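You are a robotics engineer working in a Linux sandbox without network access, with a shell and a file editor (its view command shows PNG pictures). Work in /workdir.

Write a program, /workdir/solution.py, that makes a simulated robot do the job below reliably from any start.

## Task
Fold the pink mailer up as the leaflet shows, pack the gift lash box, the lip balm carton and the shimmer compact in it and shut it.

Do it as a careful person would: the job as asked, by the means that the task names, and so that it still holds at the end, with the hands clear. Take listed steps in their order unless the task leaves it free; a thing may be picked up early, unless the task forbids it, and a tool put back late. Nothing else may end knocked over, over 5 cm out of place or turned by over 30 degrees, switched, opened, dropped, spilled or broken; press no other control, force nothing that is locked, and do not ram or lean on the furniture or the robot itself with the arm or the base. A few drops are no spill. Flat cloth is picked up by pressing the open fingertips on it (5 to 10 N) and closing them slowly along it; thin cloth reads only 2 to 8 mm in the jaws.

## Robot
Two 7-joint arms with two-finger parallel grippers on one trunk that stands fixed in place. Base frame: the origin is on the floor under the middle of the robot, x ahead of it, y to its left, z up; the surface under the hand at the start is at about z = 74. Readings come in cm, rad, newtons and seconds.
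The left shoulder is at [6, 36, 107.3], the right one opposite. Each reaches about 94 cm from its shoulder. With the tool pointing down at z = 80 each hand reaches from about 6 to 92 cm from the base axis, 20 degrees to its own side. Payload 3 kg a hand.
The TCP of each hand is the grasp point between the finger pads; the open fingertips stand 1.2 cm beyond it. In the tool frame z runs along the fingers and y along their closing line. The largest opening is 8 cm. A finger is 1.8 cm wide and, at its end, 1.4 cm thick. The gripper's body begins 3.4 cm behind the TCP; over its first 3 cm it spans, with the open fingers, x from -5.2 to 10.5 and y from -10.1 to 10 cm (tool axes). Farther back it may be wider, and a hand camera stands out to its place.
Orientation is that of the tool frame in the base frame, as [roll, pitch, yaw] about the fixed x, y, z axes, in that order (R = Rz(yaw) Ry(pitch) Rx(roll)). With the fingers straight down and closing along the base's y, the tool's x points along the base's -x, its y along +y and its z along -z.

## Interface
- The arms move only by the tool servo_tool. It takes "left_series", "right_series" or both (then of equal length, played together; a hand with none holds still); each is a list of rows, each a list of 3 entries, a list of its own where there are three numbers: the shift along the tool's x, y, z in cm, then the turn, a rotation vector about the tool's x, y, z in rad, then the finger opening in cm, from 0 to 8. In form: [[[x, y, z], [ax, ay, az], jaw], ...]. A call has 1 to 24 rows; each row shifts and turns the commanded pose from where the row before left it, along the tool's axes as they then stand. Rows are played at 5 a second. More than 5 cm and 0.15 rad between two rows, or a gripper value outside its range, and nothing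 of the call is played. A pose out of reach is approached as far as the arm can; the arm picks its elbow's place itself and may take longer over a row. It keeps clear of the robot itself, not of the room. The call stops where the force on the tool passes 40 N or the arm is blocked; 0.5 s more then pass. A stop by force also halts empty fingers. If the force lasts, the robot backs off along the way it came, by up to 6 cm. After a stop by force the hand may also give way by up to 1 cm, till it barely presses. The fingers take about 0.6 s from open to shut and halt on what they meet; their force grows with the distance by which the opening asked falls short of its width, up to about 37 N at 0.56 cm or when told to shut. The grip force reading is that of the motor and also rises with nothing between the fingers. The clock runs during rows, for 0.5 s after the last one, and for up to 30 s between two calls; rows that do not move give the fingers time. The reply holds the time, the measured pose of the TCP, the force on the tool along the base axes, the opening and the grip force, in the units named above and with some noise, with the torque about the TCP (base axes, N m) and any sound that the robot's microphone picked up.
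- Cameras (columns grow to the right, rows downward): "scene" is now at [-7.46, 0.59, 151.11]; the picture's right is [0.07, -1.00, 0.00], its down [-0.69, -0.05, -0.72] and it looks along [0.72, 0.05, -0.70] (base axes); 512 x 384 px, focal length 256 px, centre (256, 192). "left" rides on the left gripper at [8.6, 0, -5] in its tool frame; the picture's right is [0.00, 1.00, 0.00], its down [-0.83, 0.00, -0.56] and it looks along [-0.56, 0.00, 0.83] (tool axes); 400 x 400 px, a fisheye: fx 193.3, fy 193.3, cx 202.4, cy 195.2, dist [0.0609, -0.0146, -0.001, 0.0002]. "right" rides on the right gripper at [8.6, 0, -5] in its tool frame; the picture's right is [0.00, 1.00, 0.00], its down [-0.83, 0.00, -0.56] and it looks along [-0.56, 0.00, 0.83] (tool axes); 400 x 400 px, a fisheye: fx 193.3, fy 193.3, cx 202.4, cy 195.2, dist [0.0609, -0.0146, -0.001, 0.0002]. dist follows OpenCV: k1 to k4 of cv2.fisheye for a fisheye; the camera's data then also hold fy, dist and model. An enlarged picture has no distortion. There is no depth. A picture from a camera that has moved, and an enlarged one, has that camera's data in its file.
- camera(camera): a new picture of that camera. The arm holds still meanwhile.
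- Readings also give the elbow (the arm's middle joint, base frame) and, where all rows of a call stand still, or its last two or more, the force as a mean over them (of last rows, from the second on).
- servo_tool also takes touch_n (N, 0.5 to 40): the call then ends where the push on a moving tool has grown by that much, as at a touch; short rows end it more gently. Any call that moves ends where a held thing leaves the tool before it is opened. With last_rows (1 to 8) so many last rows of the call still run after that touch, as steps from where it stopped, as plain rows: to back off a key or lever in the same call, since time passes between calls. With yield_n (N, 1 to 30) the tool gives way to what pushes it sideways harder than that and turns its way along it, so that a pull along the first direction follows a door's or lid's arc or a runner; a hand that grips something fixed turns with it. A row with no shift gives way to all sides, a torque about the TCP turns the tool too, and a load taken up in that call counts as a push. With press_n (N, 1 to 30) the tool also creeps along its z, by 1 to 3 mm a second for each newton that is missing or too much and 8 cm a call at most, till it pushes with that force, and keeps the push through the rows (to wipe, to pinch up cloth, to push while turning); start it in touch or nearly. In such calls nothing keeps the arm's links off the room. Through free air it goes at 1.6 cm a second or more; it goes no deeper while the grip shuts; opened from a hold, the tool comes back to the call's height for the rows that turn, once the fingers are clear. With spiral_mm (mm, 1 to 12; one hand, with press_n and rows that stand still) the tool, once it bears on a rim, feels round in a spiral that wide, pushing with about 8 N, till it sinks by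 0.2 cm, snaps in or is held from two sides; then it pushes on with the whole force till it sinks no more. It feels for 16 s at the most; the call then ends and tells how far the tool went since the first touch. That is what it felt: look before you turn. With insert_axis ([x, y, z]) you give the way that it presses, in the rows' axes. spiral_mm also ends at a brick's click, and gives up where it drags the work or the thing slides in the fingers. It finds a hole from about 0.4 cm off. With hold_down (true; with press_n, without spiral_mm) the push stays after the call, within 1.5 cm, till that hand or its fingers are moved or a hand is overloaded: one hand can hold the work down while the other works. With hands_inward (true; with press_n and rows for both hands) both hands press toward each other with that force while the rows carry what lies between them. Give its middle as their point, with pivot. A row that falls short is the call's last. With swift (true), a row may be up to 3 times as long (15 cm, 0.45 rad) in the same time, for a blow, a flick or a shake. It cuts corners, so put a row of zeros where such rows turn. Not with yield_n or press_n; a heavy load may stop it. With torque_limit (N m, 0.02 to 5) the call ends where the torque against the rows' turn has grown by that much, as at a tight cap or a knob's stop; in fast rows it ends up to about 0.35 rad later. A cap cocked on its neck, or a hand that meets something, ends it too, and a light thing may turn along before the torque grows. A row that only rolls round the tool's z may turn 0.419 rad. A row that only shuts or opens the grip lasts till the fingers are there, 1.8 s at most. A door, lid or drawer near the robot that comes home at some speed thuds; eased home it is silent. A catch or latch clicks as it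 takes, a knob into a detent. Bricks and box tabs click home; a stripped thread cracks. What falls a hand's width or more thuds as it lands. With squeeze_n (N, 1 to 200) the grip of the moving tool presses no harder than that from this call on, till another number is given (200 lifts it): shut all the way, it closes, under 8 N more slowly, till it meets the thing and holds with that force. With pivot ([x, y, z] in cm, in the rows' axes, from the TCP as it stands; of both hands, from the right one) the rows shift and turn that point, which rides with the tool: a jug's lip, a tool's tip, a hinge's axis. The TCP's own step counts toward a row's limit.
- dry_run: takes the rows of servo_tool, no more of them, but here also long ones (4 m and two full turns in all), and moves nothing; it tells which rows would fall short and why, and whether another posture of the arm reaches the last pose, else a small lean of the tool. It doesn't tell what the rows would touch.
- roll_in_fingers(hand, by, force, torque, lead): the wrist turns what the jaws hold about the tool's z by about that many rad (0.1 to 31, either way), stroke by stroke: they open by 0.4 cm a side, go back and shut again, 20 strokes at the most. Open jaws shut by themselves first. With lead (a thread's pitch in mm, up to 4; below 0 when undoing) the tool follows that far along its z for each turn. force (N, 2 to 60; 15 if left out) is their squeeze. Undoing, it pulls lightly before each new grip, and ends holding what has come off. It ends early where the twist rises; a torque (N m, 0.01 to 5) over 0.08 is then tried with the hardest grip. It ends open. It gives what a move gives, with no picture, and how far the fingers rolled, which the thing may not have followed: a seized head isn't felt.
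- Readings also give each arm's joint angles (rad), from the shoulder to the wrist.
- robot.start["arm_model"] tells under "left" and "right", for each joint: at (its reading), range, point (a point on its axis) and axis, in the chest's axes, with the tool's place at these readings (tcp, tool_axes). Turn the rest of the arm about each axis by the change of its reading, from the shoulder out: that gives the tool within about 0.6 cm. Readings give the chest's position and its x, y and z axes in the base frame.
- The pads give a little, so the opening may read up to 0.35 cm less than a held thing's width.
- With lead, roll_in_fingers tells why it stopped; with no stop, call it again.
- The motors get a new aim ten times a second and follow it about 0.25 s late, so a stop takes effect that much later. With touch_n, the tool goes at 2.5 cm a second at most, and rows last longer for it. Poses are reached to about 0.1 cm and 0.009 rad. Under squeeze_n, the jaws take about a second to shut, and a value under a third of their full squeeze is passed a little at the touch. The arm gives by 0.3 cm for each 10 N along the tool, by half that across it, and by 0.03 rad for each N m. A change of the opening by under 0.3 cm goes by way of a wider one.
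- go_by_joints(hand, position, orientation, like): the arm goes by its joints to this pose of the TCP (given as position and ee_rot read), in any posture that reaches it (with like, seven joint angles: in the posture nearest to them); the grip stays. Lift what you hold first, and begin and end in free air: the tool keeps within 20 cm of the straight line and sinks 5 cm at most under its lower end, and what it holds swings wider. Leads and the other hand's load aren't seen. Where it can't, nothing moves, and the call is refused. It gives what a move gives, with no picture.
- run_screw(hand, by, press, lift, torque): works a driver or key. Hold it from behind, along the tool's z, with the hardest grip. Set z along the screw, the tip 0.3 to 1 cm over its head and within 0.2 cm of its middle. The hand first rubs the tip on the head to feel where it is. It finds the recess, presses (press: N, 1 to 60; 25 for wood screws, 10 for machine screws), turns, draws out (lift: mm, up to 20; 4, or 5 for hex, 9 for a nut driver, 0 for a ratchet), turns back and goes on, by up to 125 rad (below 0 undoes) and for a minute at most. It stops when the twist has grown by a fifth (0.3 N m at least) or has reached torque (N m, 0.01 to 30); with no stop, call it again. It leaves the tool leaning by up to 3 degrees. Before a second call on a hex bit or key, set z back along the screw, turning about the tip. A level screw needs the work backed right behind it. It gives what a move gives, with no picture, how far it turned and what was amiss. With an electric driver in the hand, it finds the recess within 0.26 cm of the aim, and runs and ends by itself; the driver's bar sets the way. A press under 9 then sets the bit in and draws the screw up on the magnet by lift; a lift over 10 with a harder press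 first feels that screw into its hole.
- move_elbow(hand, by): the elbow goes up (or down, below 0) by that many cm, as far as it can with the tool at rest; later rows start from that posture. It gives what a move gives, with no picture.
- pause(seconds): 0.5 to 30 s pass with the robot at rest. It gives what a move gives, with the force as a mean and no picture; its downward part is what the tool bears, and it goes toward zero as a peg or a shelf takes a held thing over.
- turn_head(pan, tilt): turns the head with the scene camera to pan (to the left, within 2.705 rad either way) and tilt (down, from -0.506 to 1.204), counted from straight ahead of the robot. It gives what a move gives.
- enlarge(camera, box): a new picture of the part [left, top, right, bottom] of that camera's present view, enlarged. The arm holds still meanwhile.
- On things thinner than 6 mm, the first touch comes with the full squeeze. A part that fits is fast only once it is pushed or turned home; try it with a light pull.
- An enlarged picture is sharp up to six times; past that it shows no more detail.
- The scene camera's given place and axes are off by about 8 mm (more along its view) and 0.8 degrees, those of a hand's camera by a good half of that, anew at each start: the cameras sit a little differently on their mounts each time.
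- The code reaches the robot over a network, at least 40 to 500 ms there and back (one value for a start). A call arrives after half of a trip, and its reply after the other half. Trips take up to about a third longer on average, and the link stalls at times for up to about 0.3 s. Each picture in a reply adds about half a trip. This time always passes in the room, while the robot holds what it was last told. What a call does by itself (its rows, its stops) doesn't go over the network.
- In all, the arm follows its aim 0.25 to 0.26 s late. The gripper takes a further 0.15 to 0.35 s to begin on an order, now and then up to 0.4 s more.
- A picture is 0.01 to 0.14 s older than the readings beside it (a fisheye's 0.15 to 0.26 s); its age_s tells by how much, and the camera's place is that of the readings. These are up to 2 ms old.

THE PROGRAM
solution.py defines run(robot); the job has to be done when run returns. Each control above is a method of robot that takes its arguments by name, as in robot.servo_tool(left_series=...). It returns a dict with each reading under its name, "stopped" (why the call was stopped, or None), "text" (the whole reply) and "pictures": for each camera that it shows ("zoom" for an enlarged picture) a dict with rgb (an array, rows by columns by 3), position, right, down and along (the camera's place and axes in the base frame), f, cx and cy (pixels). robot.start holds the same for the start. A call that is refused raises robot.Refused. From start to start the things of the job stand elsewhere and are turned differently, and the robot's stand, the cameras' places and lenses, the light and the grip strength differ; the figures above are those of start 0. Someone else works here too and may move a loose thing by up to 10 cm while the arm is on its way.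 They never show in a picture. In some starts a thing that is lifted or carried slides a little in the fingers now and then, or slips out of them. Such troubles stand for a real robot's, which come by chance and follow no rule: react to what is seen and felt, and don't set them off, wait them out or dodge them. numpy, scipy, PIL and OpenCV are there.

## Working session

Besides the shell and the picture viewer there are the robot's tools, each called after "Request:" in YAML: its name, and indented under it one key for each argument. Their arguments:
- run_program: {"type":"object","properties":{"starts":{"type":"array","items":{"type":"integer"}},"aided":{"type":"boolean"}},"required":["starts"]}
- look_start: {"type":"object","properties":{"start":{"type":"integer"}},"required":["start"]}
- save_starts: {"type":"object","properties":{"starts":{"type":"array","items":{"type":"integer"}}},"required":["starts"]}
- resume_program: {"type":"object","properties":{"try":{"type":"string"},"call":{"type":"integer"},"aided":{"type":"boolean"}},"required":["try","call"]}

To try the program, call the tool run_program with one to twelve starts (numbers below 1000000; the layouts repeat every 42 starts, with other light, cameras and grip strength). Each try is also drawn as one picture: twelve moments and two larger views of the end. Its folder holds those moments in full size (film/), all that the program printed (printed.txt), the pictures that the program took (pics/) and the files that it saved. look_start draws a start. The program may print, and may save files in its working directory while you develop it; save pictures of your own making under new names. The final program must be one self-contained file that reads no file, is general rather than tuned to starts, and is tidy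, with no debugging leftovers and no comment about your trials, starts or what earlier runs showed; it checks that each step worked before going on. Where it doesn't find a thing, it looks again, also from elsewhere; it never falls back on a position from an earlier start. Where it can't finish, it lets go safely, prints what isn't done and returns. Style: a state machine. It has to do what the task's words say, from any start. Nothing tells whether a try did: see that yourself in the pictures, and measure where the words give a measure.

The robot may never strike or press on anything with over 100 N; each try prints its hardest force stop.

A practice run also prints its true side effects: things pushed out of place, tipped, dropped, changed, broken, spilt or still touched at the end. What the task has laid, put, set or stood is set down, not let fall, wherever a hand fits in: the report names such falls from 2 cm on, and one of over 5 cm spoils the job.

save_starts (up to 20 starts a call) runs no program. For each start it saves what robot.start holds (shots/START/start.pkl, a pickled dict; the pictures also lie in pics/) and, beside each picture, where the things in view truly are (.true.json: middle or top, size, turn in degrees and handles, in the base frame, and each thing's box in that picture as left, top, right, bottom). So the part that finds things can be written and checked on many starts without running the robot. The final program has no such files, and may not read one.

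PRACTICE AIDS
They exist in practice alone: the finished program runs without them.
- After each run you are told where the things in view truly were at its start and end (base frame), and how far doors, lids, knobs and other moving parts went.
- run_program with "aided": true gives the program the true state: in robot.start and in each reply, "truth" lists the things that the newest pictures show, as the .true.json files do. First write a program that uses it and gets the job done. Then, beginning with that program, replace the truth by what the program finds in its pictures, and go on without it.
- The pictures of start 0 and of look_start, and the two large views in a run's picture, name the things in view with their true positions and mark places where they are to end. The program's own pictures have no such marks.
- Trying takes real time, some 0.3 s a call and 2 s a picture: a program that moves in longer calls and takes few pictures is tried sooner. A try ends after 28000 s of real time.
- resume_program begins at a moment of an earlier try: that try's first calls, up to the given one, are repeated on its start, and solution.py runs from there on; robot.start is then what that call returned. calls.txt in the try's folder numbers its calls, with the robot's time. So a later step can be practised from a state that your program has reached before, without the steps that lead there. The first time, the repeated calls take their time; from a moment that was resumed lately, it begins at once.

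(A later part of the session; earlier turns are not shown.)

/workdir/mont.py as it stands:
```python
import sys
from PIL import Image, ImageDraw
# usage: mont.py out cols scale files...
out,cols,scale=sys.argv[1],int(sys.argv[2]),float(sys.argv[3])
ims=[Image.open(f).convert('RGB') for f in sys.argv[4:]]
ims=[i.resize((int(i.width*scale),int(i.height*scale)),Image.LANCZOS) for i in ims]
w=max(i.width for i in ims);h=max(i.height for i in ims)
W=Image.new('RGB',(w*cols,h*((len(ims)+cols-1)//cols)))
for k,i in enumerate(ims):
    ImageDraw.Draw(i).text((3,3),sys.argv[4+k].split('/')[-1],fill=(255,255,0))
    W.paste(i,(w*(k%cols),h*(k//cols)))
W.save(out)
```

```bash
cd /workdir; ls runs/076_start461/pics | grep png | tail -62 | tr '\n' ' '; cat src/c_table.py; grep -n -A16 "^def round_gift" src/*.py; grep -n -A10 -E "^def (behind_gift|over_slot|push_for_fingers|crowding|free_spot)" src/*.py; sed -n 455,476p src/g_job.py
```

```text
361_zoom.png 362_right.png 363_left.png 364_zoom.png 365_zoom.png 369_right.png 386_zoom.png 391_zoom.png 392_right.png 393_left.png 398_zoom.png 399_right.png 400_left.png 401_zoom.png 402_zoom.png 403_zoom.png 406_right.png 409_right.png 412_right.png 415_right.png 421_zoom.png 427_zoom.png 428_right.png 429_left.png 433_zoom.png 434_right.png 435_left.png 436_zoom.png 437_zoom.png 438_zoom.png 440_right.png 442_right.png 445_right.png 447_right.png 452_zoom.png 456_zoom.png 457_right.png 459_left.png 463_zoom.png 464_right.png 465_left.png 466_zoom.png 467_zoom.png 468_zoom.png 470_right.png 473_right.png 476_right.png 478_right.png 484_zoom.png 490_zoom.png 491_right.png 492_left.png 496_zoom.png 497_right.png 498_left.png 499_zoom.png 500_zoom.png 501_zoom.png 504_right.png 506_right.png 509_right.png 512_right.png 
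# ---------------------------------------------------------------- the gifts and the table

BOARD = 0.6
TALL = 27.0


class Gift:
    """One of the things to pack: its colour, its outline (x across the jaws) and its place in the mailer."""

    HEIGHT = 1.6

    def __init__(self, name, colour, width, length, slot):
        self.name, self.colour, self.width, self.slot, self.round = name, colour, width, slot, length is None
        outline = ([(width / 2 * cos(a), width / 2 * sin(a)) for a in range(0, 360, 15)] if self.round
                   else rectangle(-width / 2, width / 2, -length / 2, length / 2))
        self.corners = np.array([(x, y, z) for x, y in outline for z in (0, self.HEIGHT)])
        self.area = cv2.contourArea(np.float32(outline))

    def mask(self, view):
        low, high, vivid = self.colour
        hue, saturation, value = cv2.split(cv2.cvtColor(cv2.GaussianBlur(view.rgb, (0, 0), 0.8), cv2.COLOR_RGB2HSV))
        return np.float32((hue > low) & (hue < high) & (saturation > vivid) & (value > 28))

    def find(self, view, centre, half, base=TABLE + BOARD):
        """The frame of the gift, which lies about at this height; None if it is not seen."""
        step = 0.1 if max(half) < 20 else 0.25
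        mask, places = view.from_above(self.mask(view), centre, half, base + self.HEIGHT, step)
        mask = cv2.morphologyEx(np.uint8(mask > 0.5), cv2.MORPH_OPEN, np.ones((round(0.2 / step) | 1,) * 2))
        mask = cv2.morphologyEx(mask, cv2.MORPH_CLOSE, np.ones((round(1.5 / step) | 1,) * 2))
        eye, found = view.pose()[0], []
        for contour in cv2.findContours(mask, cv2.RETR_EXTERNAL, cv2.CHAIN_APPROX_SIMPLE)[0]:
            hull = cv2.convexHull(contour)
            if 0.45 < cv2.contourArea(hull) * step ** 2 / self.area < 2.6:
                line = cv2.polylines(np.zeros_like(mask), [hull], True, 1)
                rim = places[line > 0, :2][::max(1, int(line.sum()) // 120)]
                found += [self.fit(rim, eye, base, yaw) for yaw in ((0,) if self.round else (0, 45, 90, 135))]
        frame, miss = min(found, key=lambda fit: fit[1], default=(None, np.inf))
        return frame if miss < 0.45 else None

    def fit(self, rim, eye, base, yaw):
        def misses(values):
            corners = Frame(*values).to_base(self.corners) + (base - TABLE) * UP
            shadow = eye + (corners - eye) * (base + self.HEIGHT - eye[2]) / (corners[:, 2:] - eye[2])
            hull = shadow[cv2.convexHull(np.float32(shadow[:, :2]), returnPoints=False)[:, 0], :2]
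            normals = unit((np.roll(hull, -1, axis=0) - hull)[:, ::-1] * (1, -1))
            return ((rim[:, None] - hull) * normals).sum(2).max(1) + 0.04

        result = least_squares(misses, [*rim.mean(0), yaw], loss='soft_l1', f_scale=0.1, x_scale=(1, 1, 15),
                               max_nfev=25)
        return Frame(*result.x), np.abs(result.fun).mean()

    def distance(self, frame, points):
        """How far the nearest of these points is outside the gift."""
        outline = np.float32(self.corners[::2, :2])
        return -max(cv2.pointPolygonTest(outline, point, True) for point in frame.to_local(points)[:, :2].tolist())

    def area_in(self, frame, view, x=0.0, half=9.5):
        """How much of the gift the view shows inside the mailer, within this distance of x."""
        mask, places = view.from_above(self.mask(view), frame.origin[:2], (12, 12), TABLE + CARD + self.HEIGHT, 0.2)
        inside = (abs(frame.to_local(places)[..., :2] - (x, 0)) < (half, 6.5)).all(-1)
        return mask[inside].sum() * 0.2 ** 2

    def lies_in(self, frame, view):
        return self.area_in(frame, view) > 0.25 * self.area

    def free_slot(self, frame, view):
        """The gift's own slot, unless the view shows that another one has clearly more room."""
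        return min((gift.slot for gift in GIFTS), key=lambda slot: 3 * (slot != self.slot) + sum(
            gift.area_in(frame, view, slot, self.width / 2) for gift in GIFTS if gift is not self))


GIFTS = [Gift('gift lash box', (245, 305, 0.3), 4.5, 8.5, -5.1),
         Gift('lip balm carton', (150, 200, 0.3), 4.5, 6.0, 5.1),
         Gift('shimmer compact', (24, 60, 0.42), 5.0, None, 0.0)]


class Table:
    """The table's front edge and what stands on it: the gifts, the low board under them and the tall leaflet."""

    def __init__(self, view, gift_view, mailer):
        rgb, places = view.from_above(view.rgb, (64, 8), (44, 54), TABLE, 0.5)
        red, green, blue = cv2.split(cv2.GaussianBlur(rgb, (0, 0), 1.0))
        local = mailer.frame.to_local(places.reshape(-1, 3))
        blank = np.any([panel.covers(local, 0.8) for panel in PANELS.values()], axis=0).reshape(red.shape)
        tint = np.hypot(red - green, green - blue) / (green + 10)
        level = np.median(green[(tint < 0.04) & ~blank])
        bare = (tint < 0.055) & (green > 0.55 * level)
        top = (bare | blank)[:, abs(places[0, :, 1] - 15) < 40].mean(1) > 0.6
        self.edge = places[np.convolve(top, np.ones(8), 'valid').argmax(), 0, 0]
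        self.gifts = {}
        self.find_gifts(gift_view, GIFTS)
        taken = np.uint8(~bare & ~blank & (places[..., 0] > self.edge + 1.5))
        points = places[cv2.morphologyEx(taken, cv2.MORPH_OPEN, np.ones((3, 3))) > 0][::3]
        points = points[view.shows(view.project(points)) & ~view.behind_arms(points)]
        low = (points[:, 1] < -30) | (points[:, 0] < 68)
        for frame in self.gifts.values():
            low |= np.linalg.norm(points - frame.origin, axis=1) < 12
        self.low, self.tall = points[low], points[~low]

    def find_gifts(self, view, gifts):
        """Notes where the view shows these gifts; gives those that it does show."""
        depth = (98 - self.edge) / 2
        found = {gift: gift.find(view, (self.edge + depth, -5), (depth, 56)) for gift in gifts}
        self.gifts.update({gift: frame for gift, frame in found.items() if frame})
        return [gift for gift in gifts if found[gift]]

    def obstacles(self):
        """For each height, the places that are taken up to it."""
        spots = [frame.to_base(np.linspace(first, second, 5)) for gift, frame in self.gifts.items()
                 for first, second in itertools.combinations(gift.corners[::6 if gift.round else 2], 2)]
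        return {BOARD: self.low, BOARD + Gift.HEIGHT: np.vstack(spots or [self.low[:0]]), TALL: self.tall}
src/e_poses.py:148:def round_gift(gift, frame, z):
src/e_poses.py-149-    """The right hand's open jaws round a gift, leaning no more than it takes to reach it and least across the jaws."""
src/e_poses.py-150-    facing, jaw = bearing(1, frame.origin), gift.width + 2.4
src/e_poses.py-151-    upright = turn(UP, facing if gift.round else facing + wrap(frame.yaw + 90 - facing, 180)) @ FINGERS_DOWN
src/e_poses.py-152-    pose = min((Pose.by_tip(frame.point(0, 0, BOARD), upright @ turn_by(vec(across, along, 0)), jaw)
src/e_poses.py-153-                for across in range(-14, 15, 2) for along in range(-24, 25, 3)),
src/e_poses.py-154-               key=lambda pose: max(pose.stretch(1) - 78.7, 0) + 4 * abs(pose.axes[2, 1]) + abs(pose.axes[2, 0]))
src/e_poses.py-155-    return pose.raised(z + (jaw / 2 + 1.4) * abs(pose.axes[2, 1]))
src/e_poses.py-156-
src/e_poses.py-157-
src/e_poses.py-158-def behind_gift(gift, frame, push):
src/e_poses.py-159-    """The right hand's shut fingers 1 cm short of the end from which a gift is pushed this way along its length."""
src/e_poses.py-160-    return round_gift(gift, frame.moved(0, -np.sign(push) * (gift.corners[:, 1].max() + 1.9)), 0.4).opened(0)
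src/e_poses.py-161-
src/e_poses.py-162-
src/e_poses.py-163-def over_slot(frame, x, z):
src/e_poses.py-164-    return Pose.by_tip(frame.point(x, 0, z), leaning(frame, -90, right=-2.4 * x if abs(x) < 9 else 0))
src/e_poses.py:158:def behind_gift(gift, frame, push):
src/e_poses.py-159-    """The right hand's shut fingers 1 cm short of the end from which a gift is pushed this way along its length."""
src/e_poses.py-160-    return round_gift(gift, frame.moved(0, -np.sign(push) * (gift.corners[:, 1].max() + 1.9)), 0.4).opened(0)
src/e_poses.py-161-
src/e_poses.py-162-
src/e_poses.py:163:def over_slot(frame, x, z):
src/e_poses.py-164-    return Pose.by_tip(frame.point(x, 0, z), leaning(frame, -90, right=-2.4 * x if abs(x) < 9 else 0))
src/e_poses.py-165-
src/e_poses.py-166-
src/e_poses.py-167-def lid_point(frame, x, lid, radius):
src/e_poses.py-168-    """A point of the lid, which leans this far forward from upright."""
src/e_poses.py-169-    return frame.point(x, 6.89 - radius * sin(lid), 6.42 + radius * cos(lid))
src/e_poses.py-170-
src/e_poses.py-171-
src/e_poses.py-172-def round_tuck(frame, lid, angle, jaw, x):
src/e_poses.py-173-    fold = turn(frame.along(1, 0, 0), lid + angle)
--
src/f_plan.py:9:def crowding(corners, frame, gifts):
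src/f_plan.py-10-    """By how much these corners of the frame are too close for a hand to take the gifts away to the right."""
src/f_plan.py-11-    offsets = [frame.to_local(gift.origin) - corners for gift in gifts]
src/f_plan.py-12-    gaps = [np.hypot(np.maximum(offset[:, 0], 0), offset[:, 1]).min() for offset in offsets]
src/f_plan.py-13-    return HAND_ROOM - min(gaps + [HAND_ROOM])
src/f_plan.py-14-
src/f_plan.py-15-
src/f_plan.py-16-class Footprint:
src/f_plan.py-17-    """The room that the mailer and the hands at work on it take up, wherever on the table it is put."""
src/f_plan.py-18-
src/f_plan.py-19-    CELL, HALF = 0.5, 80
--
src/f_plan.py:91:def push_for_fingers(gift, table):
src/f_plan.py-92-    """How far a gift has to be pushed along its length for the fingers to fit between it and its neighbours."""
src/f_plan.py-93-    frame = table.gifts[gift]
src/f_plan.py-94-
src/f_plan.py-95-    def room(pose):
src/f_plan.py-96-        tips = [pose.tip(x, way * (pose.jaw / 2 + y)) for x in (-0.9, 0.9) for y in (0, 1.6) for way in (-1, 1)]
src/f_plan.py-97-        return min([other.distance(place, np.array(tips)) for other, place in table.gifts.items() if other is not gift]
src/f_plan.py-98-                   + [1])
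src/f_plan.py-99-
src/f_plan.py-100-    def cost(push):
src/f_plan.py-101-        return abs(push) - 10 * (room(grasp.shifted(frame.along(0, push, 0))) + room(behind_gift(gift, frame, push)))
--
src/f_plan.py:107:def free_spot(table):
src/f_plan.py-108-    """A place on the bare table, to the right of where the mailer is packed, with room for a gift."""
src/f_plan.py-109-    taken = np.vstack(list(table.obstacles().values()))
src/f_plan.py-110-    return min((vec(x, y, TABLE) for x in np.arange(max(42, table.edge + 8), 66, 2) for y in range(-40, 5, 2)),
src/f_plan.py-111-               key=lambda spot: abs(spot[1] + 12) + 0.1 * abs(spot[0] - 52)
src/f_plan.py-112-               + 10 * max(7 - np.linalg.norm(taken - spot, axis=1).min(), 0))
src/f_plan.py-113-
src/f_plan.py-114-
src/f_plan.py-115-def front_wall_work(frame, side, x):
src/f_plan.py-116-    return [(side, at_edge(frame, x, 1, 7, 0)), (side, at_edge(frame, x, -1, 6, 0.6, 6, -5, 16)),
src/f_plan.py-117-            (side, at_edge(frame, x, -1, 0, 4.85)), (-side, on_floor(frame, -side, -0.4 * x))]
            if press(31, 0, 11, squeeze=squeeze) or press(31, 1.1, 8, 0.13):
                break
            arms.go(side, at(2.45, 1.1), step=0.5)
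            arms.go(side, *[at(2.45, 0.5)] * 6, *[at(z, 1.1) for z in (2.44, 2.4, 2.3)])
        press(27, 1.4, 6, 0.1)
        arms.go(side, at(2.4, 1.4), at(2.8, 3), at(10, 3), step=1.2)

    def pack(self, gift):
        self.unsure = []
        self.let_go()
        self.arms.go(-1, lookout(self.frame, -1), step=4.5)
        self.step_aside(1)
        self.look()
        view = self.eyes.zoom(self.frame.origin, 20)
        if not gift.lies_in(self.frame, view):
            slot = gift.free_slot(self.frame, view)
            self.seek(gift)
            if self.crowds(gift) > 0.8 or over_slot(self.frame, slot, 2.2).stretch(1) > STRETCH + 2.5:
                self.make_room(gift)
            self.pick_up(gift)
            self.put_in(gift, slot)
        self.unpacked.remove(gift)
```

View /workdir/runs/076_start461/film.png

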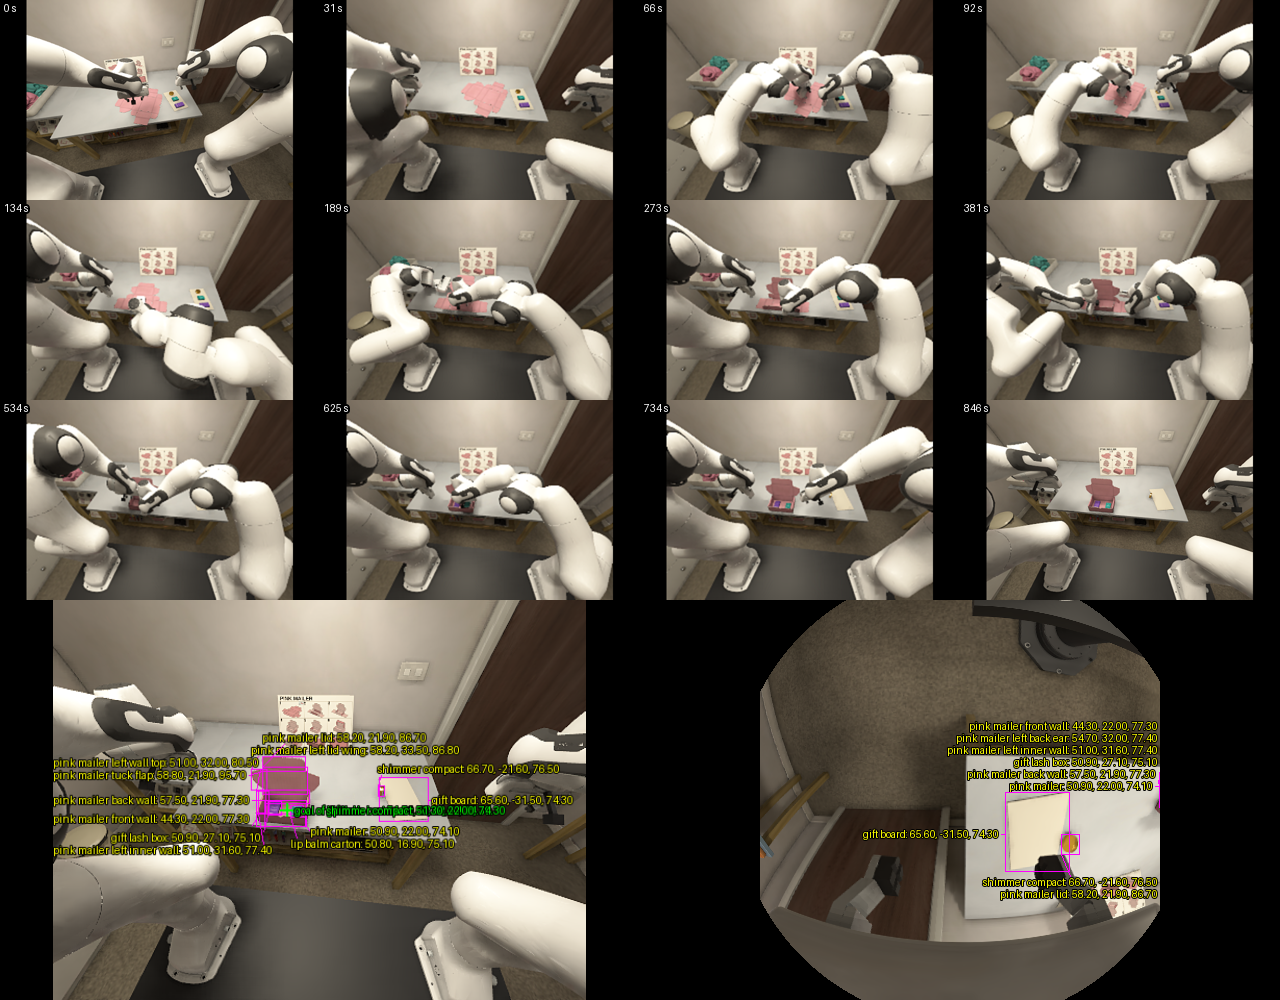

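```bash
cd /workdir; cmp solution.py dev/final_075.py && echo same; P=runs/076_start461/pics; python3 mont.py /tmp/m.png 3 1.2 $P/369_right.png $P/402_zoom.png $P/406_right.png $P/409_right.png $P/412_right.png $P/415_right.png; cat src/d_arms.py
```

```text
same

# ---------------------------------------------------------------- the arms

class Pose:
    """A hand's grasp point, tool axes and opening."""

    BODY = np.array([(0, y, -6.8, 3.6) for y in (-7.5, -3.7, 0, 3.7, 7.5)] + [(0, 0, z, 5.3) for z in (-14, -21, -28)]
                    + [(-3.6, 0, z, 2.1) for z in (-6.3, -9, -11.5)] + [(5.5, 0, -5.2, 2), (8.8, 0, -5, 2.2)])

    def __init__(self, position, axes, jaw):
        self.position, self.axes, self.jaw = np.asarray(position, float), axes, float(jaw)

    @classmethod
    def by_tip(cls, point, axes, jaw=0.0, x=0.0, y=0.0):
        """The pose that has the point (x, y) of the fingertips' plane at this place."""
        return cls(point - axes @ vec(x, y, 1.2), axes, jaw)

    @classmethod
    def from_parts(cls, parts, jaw):
        return cls(parts[:3], turn_by(parts[3:6]) @ turn(UP, parts[6]) @ FINGERS_DOWN, jaw)

    def parts(self, side):
        """Place, lean and heading; the heading is counted so that the last joint stays in its range."""
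        axis = np.cross(self.axes[:, 2], UP)
        lean = unit(axis) * np.degrees(np.arctan2(np.linalg.norm(axis), -self.axes[2, 2]))
        level = turn_by(-lean) @ self.axes @ FINGERS_DOWN
        middle = bearing(side, self.wrist()) + side * ramp(np.linalg.norm(lean), (40, 55), (30, 0))
        return np.r_[self.position, lean, middle + wrap(np.degrees(np.arctan2(level[1, 0], level[0, 0])) - middle)]

    def tip(self, x=0.0, y=0.0):
        return self.position + self.axes @ vec(x, y, 1.2)

    def wrist(self):
        return self.position - 20.7 * self.axes[:, 2]

    def stretch(self, side):
        return np.linalg.norm(self.wrist() - SHOULDER[side])

    def shifted(self, offset):
        return Pose(self.position + offset, self.axes, self.jaw)

    def raised(self, height):
        return self.shifted(height * UP)

    def backed(self, distance):
        return self.shifted(-distance * self.axes[:, 2])

    def opened(self, jaw):
        return Pose(self.position, self.axes, jaw)

    def turned(self, point, axis, angle):
        rotation = turn(axis, angle)
        return Pose(point + rotation @ (self.position - point), rotation @ self.axes, self.jaw)

    def carried(self, start, end):
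        """The pose that is to the second frame what this one is to the first."""
        return Pose(end.to_base(start.to_local(self.position)), end.axes @ start.axes.T @ self.axes, self.jaw)

    def balls(self):
        """The hand's shape, as centres and radii."""
        fingers = [(0, way * (self.jaw / 2 + out), z, radius)
                   for way in (-1, 1) for out, z, radius in ((0.7, 0.2, 1.1), (1.3, -2, 1.6))]
        balls = np.vstack([self.BODY, fingers])
        return np.c_[balls[:, :3] @ self.axes.T + self.position, balls[:, 3]]


class Arms:
    """Both arms, moved through poses; keeps the newest readings and the pose that each hand was last sent to."""

    def __init__(self, robot):
        self.robot, self.readings, self.clicked = robot, robot.start, False
        self.aims = {side: self.pose(side).opened(min(8, self.width(side))) for side in HAND}

    def call(self, control, **arguments):
        reply = getattr(self.robot, control)(**arguments)
        if 'left_position' in reply:
            self.readings = reply
        self.clicked |= any('click' in line for line in reply['text'].splitlines() if line.startswith('heard'))
        return reply

    def read(self, side, name):
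        return np.array(self.readings[f'{HAND[side]}_{name}'], float)

    def pose(self, side):
        return Pose(self.read(side, 'position'), Rotation.from_euler('xyz', self.read(side, 'ee_rot')).as_matrix(),
                    self.width(side))

    def width(self, side):
        return float(self.read(side, 'width'))

    def force(self, side):
        return self.read(side, 'contact_force')

    def stiffness(self, side):
        """With how many newtons a hand that presses down does so for each cm that it stays above its aim."""
        give = self.pose(side).position[2] - self.aims[side].position[2]
        return np.clip(self.force(side)[2] / max(0.5, give), 16, 32)

    def balls(self):
        """The shape of both hands and forearms."""
        forearms = [np.linspace([*self.pose(side).backed(28).position, 7], [*self.read(side, 'elbow'), 8], 6)
                    for side in HAND]
        return np.vstack(forearms + [self.pose(side).balls() for side in HAND])

    def wait(self, seconds):
        self.call('pause', seconds=seconds)

    def go(self, side, *poses, **options):
        self.move({side: poses}, **options)

    def grip(self, side, jaw, **options):
        self.go(side, self.aims[side].opened(jaw), **options)

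    def move(self, paths, step=3.0, **options):
        """Takes the hands through their poses, in time with each other."""
        series = self.in_steps(paths, step)
        while any(series.values()):
            done = self.play({side: poses[:24] for side, poses in series.items()}, options)
            series = self.in_steps({side: poses[done:] for side, poses in series.items()}, step)
        for side, (*_, goal) in paths.items():
            if self.adrift(side, 0.35):
                self.play({side: [self.aims[side]] * 2}, {})
            miss = np.linalg.norm(self.pose(side).position - goal.position)
            if self.adrift(side, 0.35):
                self.aims[side] = self.pose(side).opened(goal.jaw)
            if miss > 2.5:
                raise Trouble(f'the {HAND[side]} hand fell {miss:.0f} cm short')

    def in_steps(self, paths, step):
        """The paths from the hands' aims on, with poses put in so that no row shifts farther than the step."""
        series, last = {side: [] for side in paths}, self.aims
        for poses in zip(*paths.values()):
            goals = dict(zip(paths, poses))
            ends = {side: (last[side].parts(side), goals[side].parts(side)) for side in paths}
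            size = max(max(np.linalg.norm(end[:3] - start[:3]) / step, np.linalg.norm(end[3:] - start[3:]) / 6.3)
                       for start, end in ends.values())
            for side, (start, end) in ends.items():
                series[side] += [Pose.from_parts(parts, goals[side].jaw)
                                 for parts in np.linspace(start, end, max(1, int(np.ceil(size - 1e-6))) + 1)[1:]]
            last = goals
        return series

    def adrift(self, side, distance):
        """Whether the hand is this far from its aim though nothing pushes it."""
        return (np.linalg.norm(self.pose(side).position - self.aims[side].position) > distance
                and np.linalg.norm(self.force(side)) < 2.8)

    def play(self, series, options):
        """Sends one call's rows; gives the number of them that ran."""
        rows = {f'{HAND[side]}_series': [
            [((end.position - start.position) @ start.axes).tolist(),
             Rotation.from_matrix(start.axes.T @ end.axes).as_rotvec().tolist(), end.jaw]
            for start, end in zip([self.aims[side], *poses], poses)] for side, poses in series.items()}
        stopped = self.call('servo_tool', **rows, **options)['stopped']
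        wanted = self.aims | {side: poses[-1] for side, poses in series.items()}
        self.aims = {side: self.pose(side).opened(aim.jaw) if stopped else aim for side, aim in wanted.items()}
        if not stopped:
            return 24
        if 'left the tool' not in stopped:
            raise Stopped(stopped)
        for side in HAND.keys() - series.keys():
            self.go(side, wanted[side])
        row = re.search(r'row (\d+)', stopped)
        return min(max(1, int(row[1]) - 1), 24) if row else 24

    def feel(self, side, pose, step=0.15):
        """Goes slowly to the pose, or only as far as the first touch."""
        with contextlib.suppress(Stopped):
            self.go(side, pose, step=step, touch_n=5)

    def bear(self, side, push, pull=0.0, twist=None):
        """Adjusts a hand that rests on something till it presses down this hard, and pulls and twists it as asked."""
        outward = turn(UP, bearing(side, self.aims[side].position))[:, 0]
        for _ in range(6):
            excess = self.force(side) - push * UP + pull
            spin = 0 if twist is None else np.clip(self.read(side, 'ft_torque')[2] + twist, -0.4, 0.4)
            if abs(excess[2]) < 3 and np.hypot(*excess[:2]) < (4 if twist is None else 1.8) and abs(spin) < 0.1:
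                return
            change = np.clip(excess / (40, 40, 22), -0.6, 0.5)
            aim = self.aims[side].shifted(change + 0.3 * change[2] * outward)
            self.go(side, aim.turned(aim.tip(), UP, 2 * spin), step=0.25)
        if self.force(side)[2] < push / 2:
            raise Trouble(f'the {HAND[side]} hand finds nothing to press on')

    def rest_on(self, side, pose, push):
        """Lowers the fingertips onto the card at this pose and presses."""
        self.go(side, pose.raised(0.8))
        self.go(side, pose.raised(-0.3), step=0.25)
        self.bear(side, push)

    def lift_off(self, side):
        """Takes the load off a hand that presses on something, without dragging that along, and raises it a little."""
        unloaded = self.pose(side).opened(self.aims[side].jaw)
        self.go(side, unloaded, unloaded.raised(0.7), step=0.4)

    def set_elbow(self, side, swing=0):
        """Gives an upright hand's arm its plain posture, or one with the elbow swung outward."""
        aim = self.aims[side]
        facing = side * np.radians(bearing(side, aim.position))
        like = (vec(facing, 0.1, 0, 2.4, 0, 0.65, facing - side * np.radians(aim.parts(side)[6]))
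                + swing / 50 * vec(1.3, -0.95, -1.35, 0.25, -1.05, 0.4, 0.72))
        if abs(self.read(side, 'joint angles') - like)[[0, 2, 4]].max() > 0.27:
            self.call('go_by_joints', hand=HAND[side], position=aim.position.tolist(), like=like.tolist(),
                      orientation=Rotation.from_matrix(aim.axes).as_euler('xyz').tolist())
```

View /tmp/m.png

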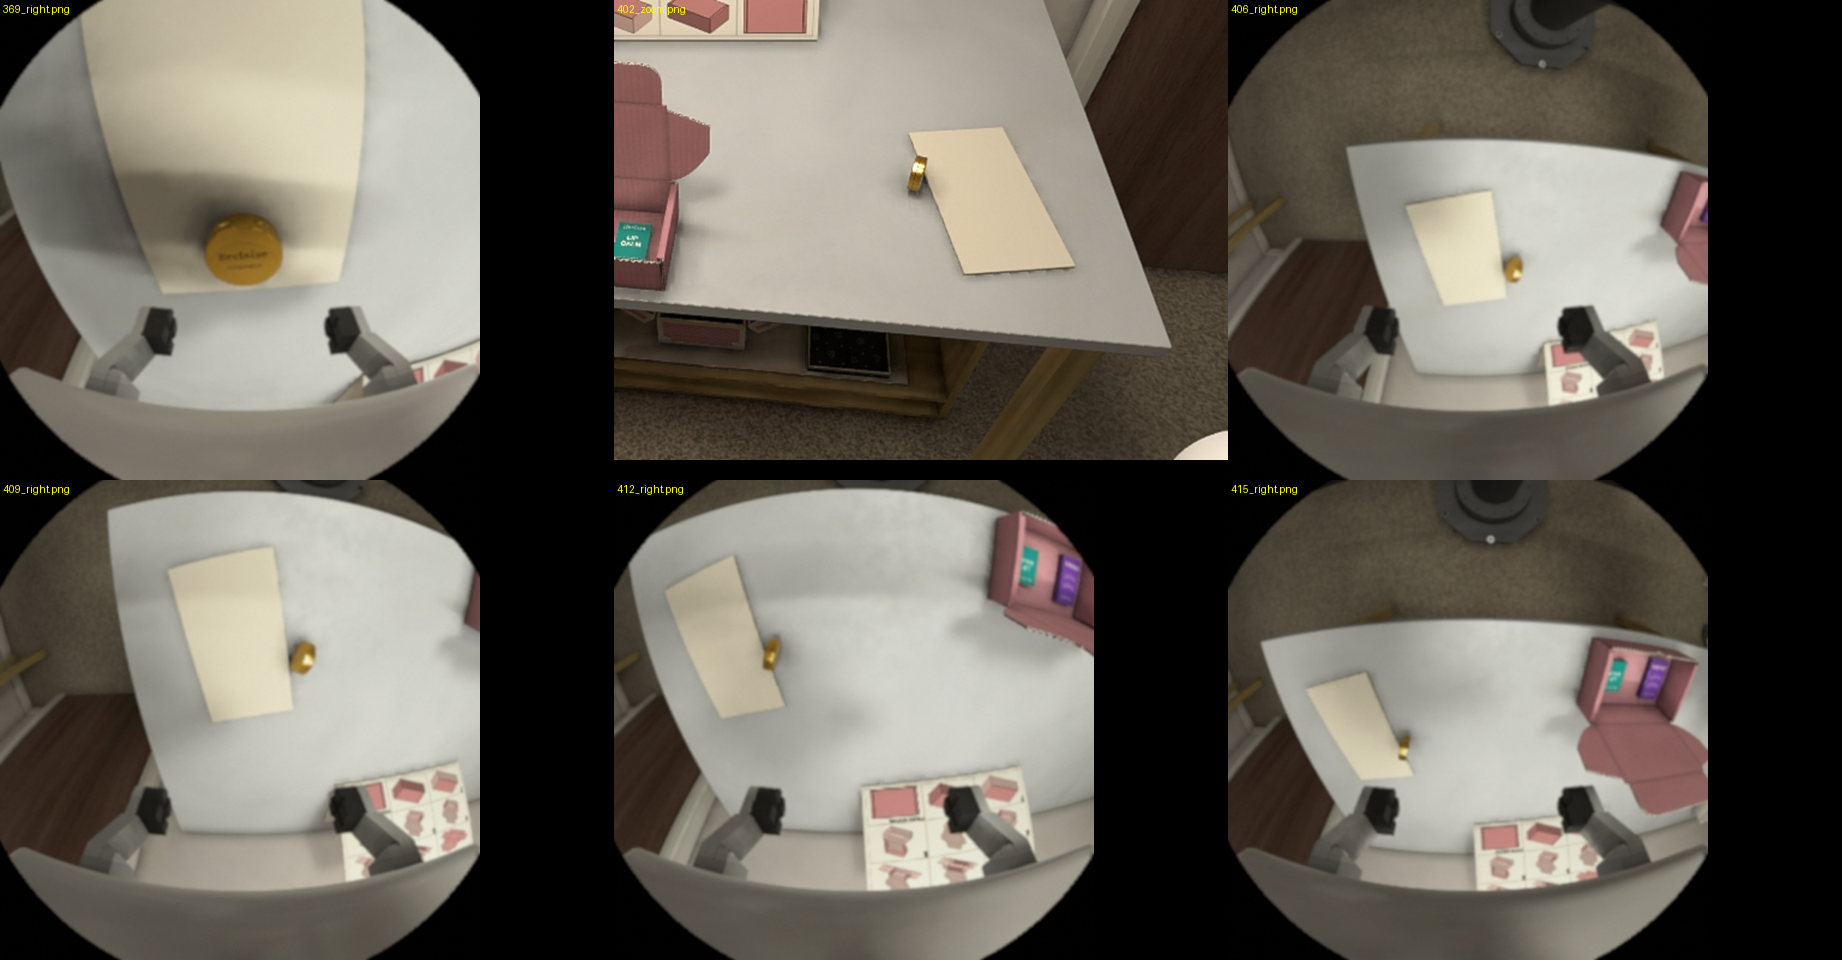

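```bash
cd /workdir; cat dev/ed.py; sed -n 1,40p src/a_base.py; grep -n -A32 "^class Frame" src/a_base.py; sed -n 88,113p src/f_plan.py; cat runs/076_start461/pics/409_right.json; ls runs/076_start461/pics | head -4; grep -n -B1 -A28 "def survey" src/g_job.py; grep -n -A14 "def free_hands" src/g_job.py
```

```text
def sub(path, a, b):
    s=open(path).read(); assert s.count(a)==1,(path,a,s.count(a)); open(path,'w').write(s.replace(a,b))
A,B,C,R,P,F,G,H,D='src/a_base.py','src/b_vision.py','src/c_table.py','src/d_arms.py','src/e_poses.py','src/f_plan.py','src/g_job.py','src/h_run.py','dev/debug.py'
"""Folds a roll-end mailer from its flat blank, packs three gifts in it and shuts it.

Lengths are in cm and angles in degrees. The mailer's own frame has its origin under the middle of
the floor panel, X along the long side, Y toward the lid and Z up. A side is +1 (the mailer's right,
worked by the right hand) or -1 (its left, worked by the left hand).
"""
import contextlib
import enum
import itertools
import re

import cv2
import numpy as np
from scipy.ndimage import map_coordinates
from scipy.optimize import least_squares
from scipy.spatial.transform import Rotation

TABLE = 74.0
CARD = 0.28
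HAND = {1: 'right', -1: 'left'}
SHOULDER = {side: np.array([6.0, -36.0 * side, 107.3]) for side in HAND}
UP = np.array([0.0, 0.0, 1.0])
FINGERS_DOWN = np.diag([-1.0, 1.0, -1.0])


class Trouble(Exception):
    """A step did not go as it should."""


class Stopped(Trouble):
    """A move ended early because a hand met something."""


# ---------------------------------------------------------------- geometry

def vec(*values):
    return np.array(values, float)


def cos(angle):
77:class Frame:
78-    """An upright frame on the table."""
79-
80-    def __init__(self, x, y, yaw):
81-        self.x, self.y, self.yaw = float(x), float(y), float(yaw)
82-        self.origin = vec(x, y, TABLE)
83-        self.axes = turn(UP, yaw)
84-
85-    def point(self, x, y, z):
86-        return self.origin + self.axes @ vec(x, y, z)
87-
88-    def along(self, x, y, z):
89-        return self.axes @ vec(x, y, z)
90-
91-    def to_base(self, points):
92-        return points @ self.axes.T + self.origin
93-
94-    def to_local(self, points):
95-        return (points - self.origin) @ self.axes
96-
97-    def moved(self, x, y, yaw=0):
98-        return Frame(*self.point(x, y, 0)[:2], self.yaw + yaw)
99-
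100-    def toward(self, other, part):
101-        return Frame(*(self.origin + (other.origin - self.origin) * part)[:2],
102-                     self.yaw + wrap(other.yaw - self.yaw) * part)
103-
104-    def gap(self, other, radius=12):
105-        """How far points within the radius lie apart between the two frames."""
106-        return np.linalg.norm(other.origin - self.origin) + radius * abs(np.radians(wrap(other.yaw - self.yaw)))
107-
108-
109-# ---------------------------------------------------------------- the mailer's shape
               key=lambda x: Footprint(frame, [], work(x), table).strain(frame) + 0.02 * (x - wish) ** 2)


def push_for_fingers(gift, table):
    """How far a gift has to be pushed along its length for the fingers to fit between it and its neighbours."""
    frame = table.gifts[gift]

    def room(pose):
        tips = [pose.tip(x, way * (pose.jaw / 2 + y)) for x in (-0.9, 0.9) for y in (0, 1.6) for way in (-1, 1)]
        return min([other.distance(place, np.array(tips)) for other, place in table.gifts.items() if other is not gift]
                   + [1])

    def cost(push):
        return abs(push) - 10 * (room(grasp.shifted(frame.along(0, push, 0))) + room(behind_gift(gift, frame, push)))

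    grasp = round_gift(gift, frame, 0)
    return 0 if room(grasp) > 0.2 else min(np.arange(-7.25, 7.3, 0.5), key=cost)


def free_spot(table):
    """A place on the bare table, to the right of where the mailer is packed, with room for a gift."""
    taken = np.vstack(list(table.obstacles().values()))
    return min((vec(x, y, TABLE) for x in np.arange(max(42, table.edge + 8), 66, 2) for y in range(-40, 5, 2)),
               key=lambda spot: abs(spot[1] + 12) + 0.1 * abs(spot[0] - 52)
               + 10 * max(7 - np.linalg.norm(taken - spot, axis=1).min(), 0))

{"position": [55.15, -30.14, 108.75], "right": [-0.0018, 1.0, -0.0007], "down": [0.826, 0.0019, 0.5638], "along": [0.5638, 0.0004, -0.826], "f": 193.3, "cx": 202.4, "cy": 195.2, "fy": 193.3, "dist": [0.0609, -0.0146, -0.001, 0.0002], "model": "fisheye", "age_s": 0.252}000_left.json
000_left.png
000_right.json
000_right.png
169-
170:    def survey(self):
171-        arms, eyes = self.arms, self.eyes
172-        arms.move({side: [aside(side)] for side in HAND}, step=4.5)
173-        for side in HAND:
174-            arms.set_elbow(side)
175-        eyes.mounts.update({camera: np.zeros(6) for camera in MOUNT_DOUBT})
176-        eyes.turn_head(*next(self.head_poses))
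177-        blank = search_mailer(eyes.over_table())
178-        middle, views = blank.frame.point(0, 6, 0), []
179-        for side, x, y, heading in ((-1, -10, 13, -25), (-1, -10, -13, -25), (-1, -2, 14, -110), (1, -14, -16, 50)):
180-            station = Pose(vec(np.clip(middle[0] + x, 36, 64), middle[1] + y, 100), turn(UP, heading) @ FINGERS_DOWN, 8)
181-            arms.move({side: [station] * 2, -side: [aside(-side)] * 2}, step=4.5)
182-            views.append(eyes.view(HAND[side]))
183-        arms.go(1, aside(1), step=4.5)
184-        views.append(eyes.zoom(middle, 36))
185-        blank = eyes.calibrate(blank, views[:-1], views[-1])
186-        require(min(agreement(blank, [view]) for view in views) > 0.5, 'the flat mailer is not seen clearly')
187-        self.table = Table(eyes.over_table(), self.eyes.over_gifts(), blank)
188-        self.mailer = blank
189-
190-    def fold_front(self):
191-        arms, self.unsure = self.arms, [angles('front', 0, 90)]
192-        if self.fold('front') > 40:
193-            return
194-        side = front_hand(self.frame)
195-        self.step_aside(side)
196-        self.step_aside(-side, next(self.elbow_swings))
197-        for _ in range(3):
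198-            frame = self.frame
147:    def free_hands(self):
148-        """Lets go of everything and draws both hands back the way their fingers point."""
149-        for side in sorted(HAND, key=lambda side: side == self.holder):
150-            if self.arms.width(side) > 3 and self.arms.read(side, 'finger_force') > 10:
151-                self.arms.feel(side, self.arms.aims[side].raised(TABLE - self.arms.pose(side).tip()[2]), 0.3)
152-            if self.arms.pose(side).tip()[2] < TABLE + 27:
153-                clear = self.arms.aims[side].opened(min(8, max(3, self.arms.width(side) + 1)))
154-                back = clear.backed(9 if clear.axes[2, 2] > -0.5 else 6)
155-                with contextlib.suppress(Trouble):
156-                    self.arms.go(side, clear, clear.backed(0.6), step=0.2)
157-                    self.arms.go(side, back, back.raised(max(0, TABLE + 16 - back.tip()[2])))
158-            self.step_aside(side)
159-        self.holder = None
160-
161-
```

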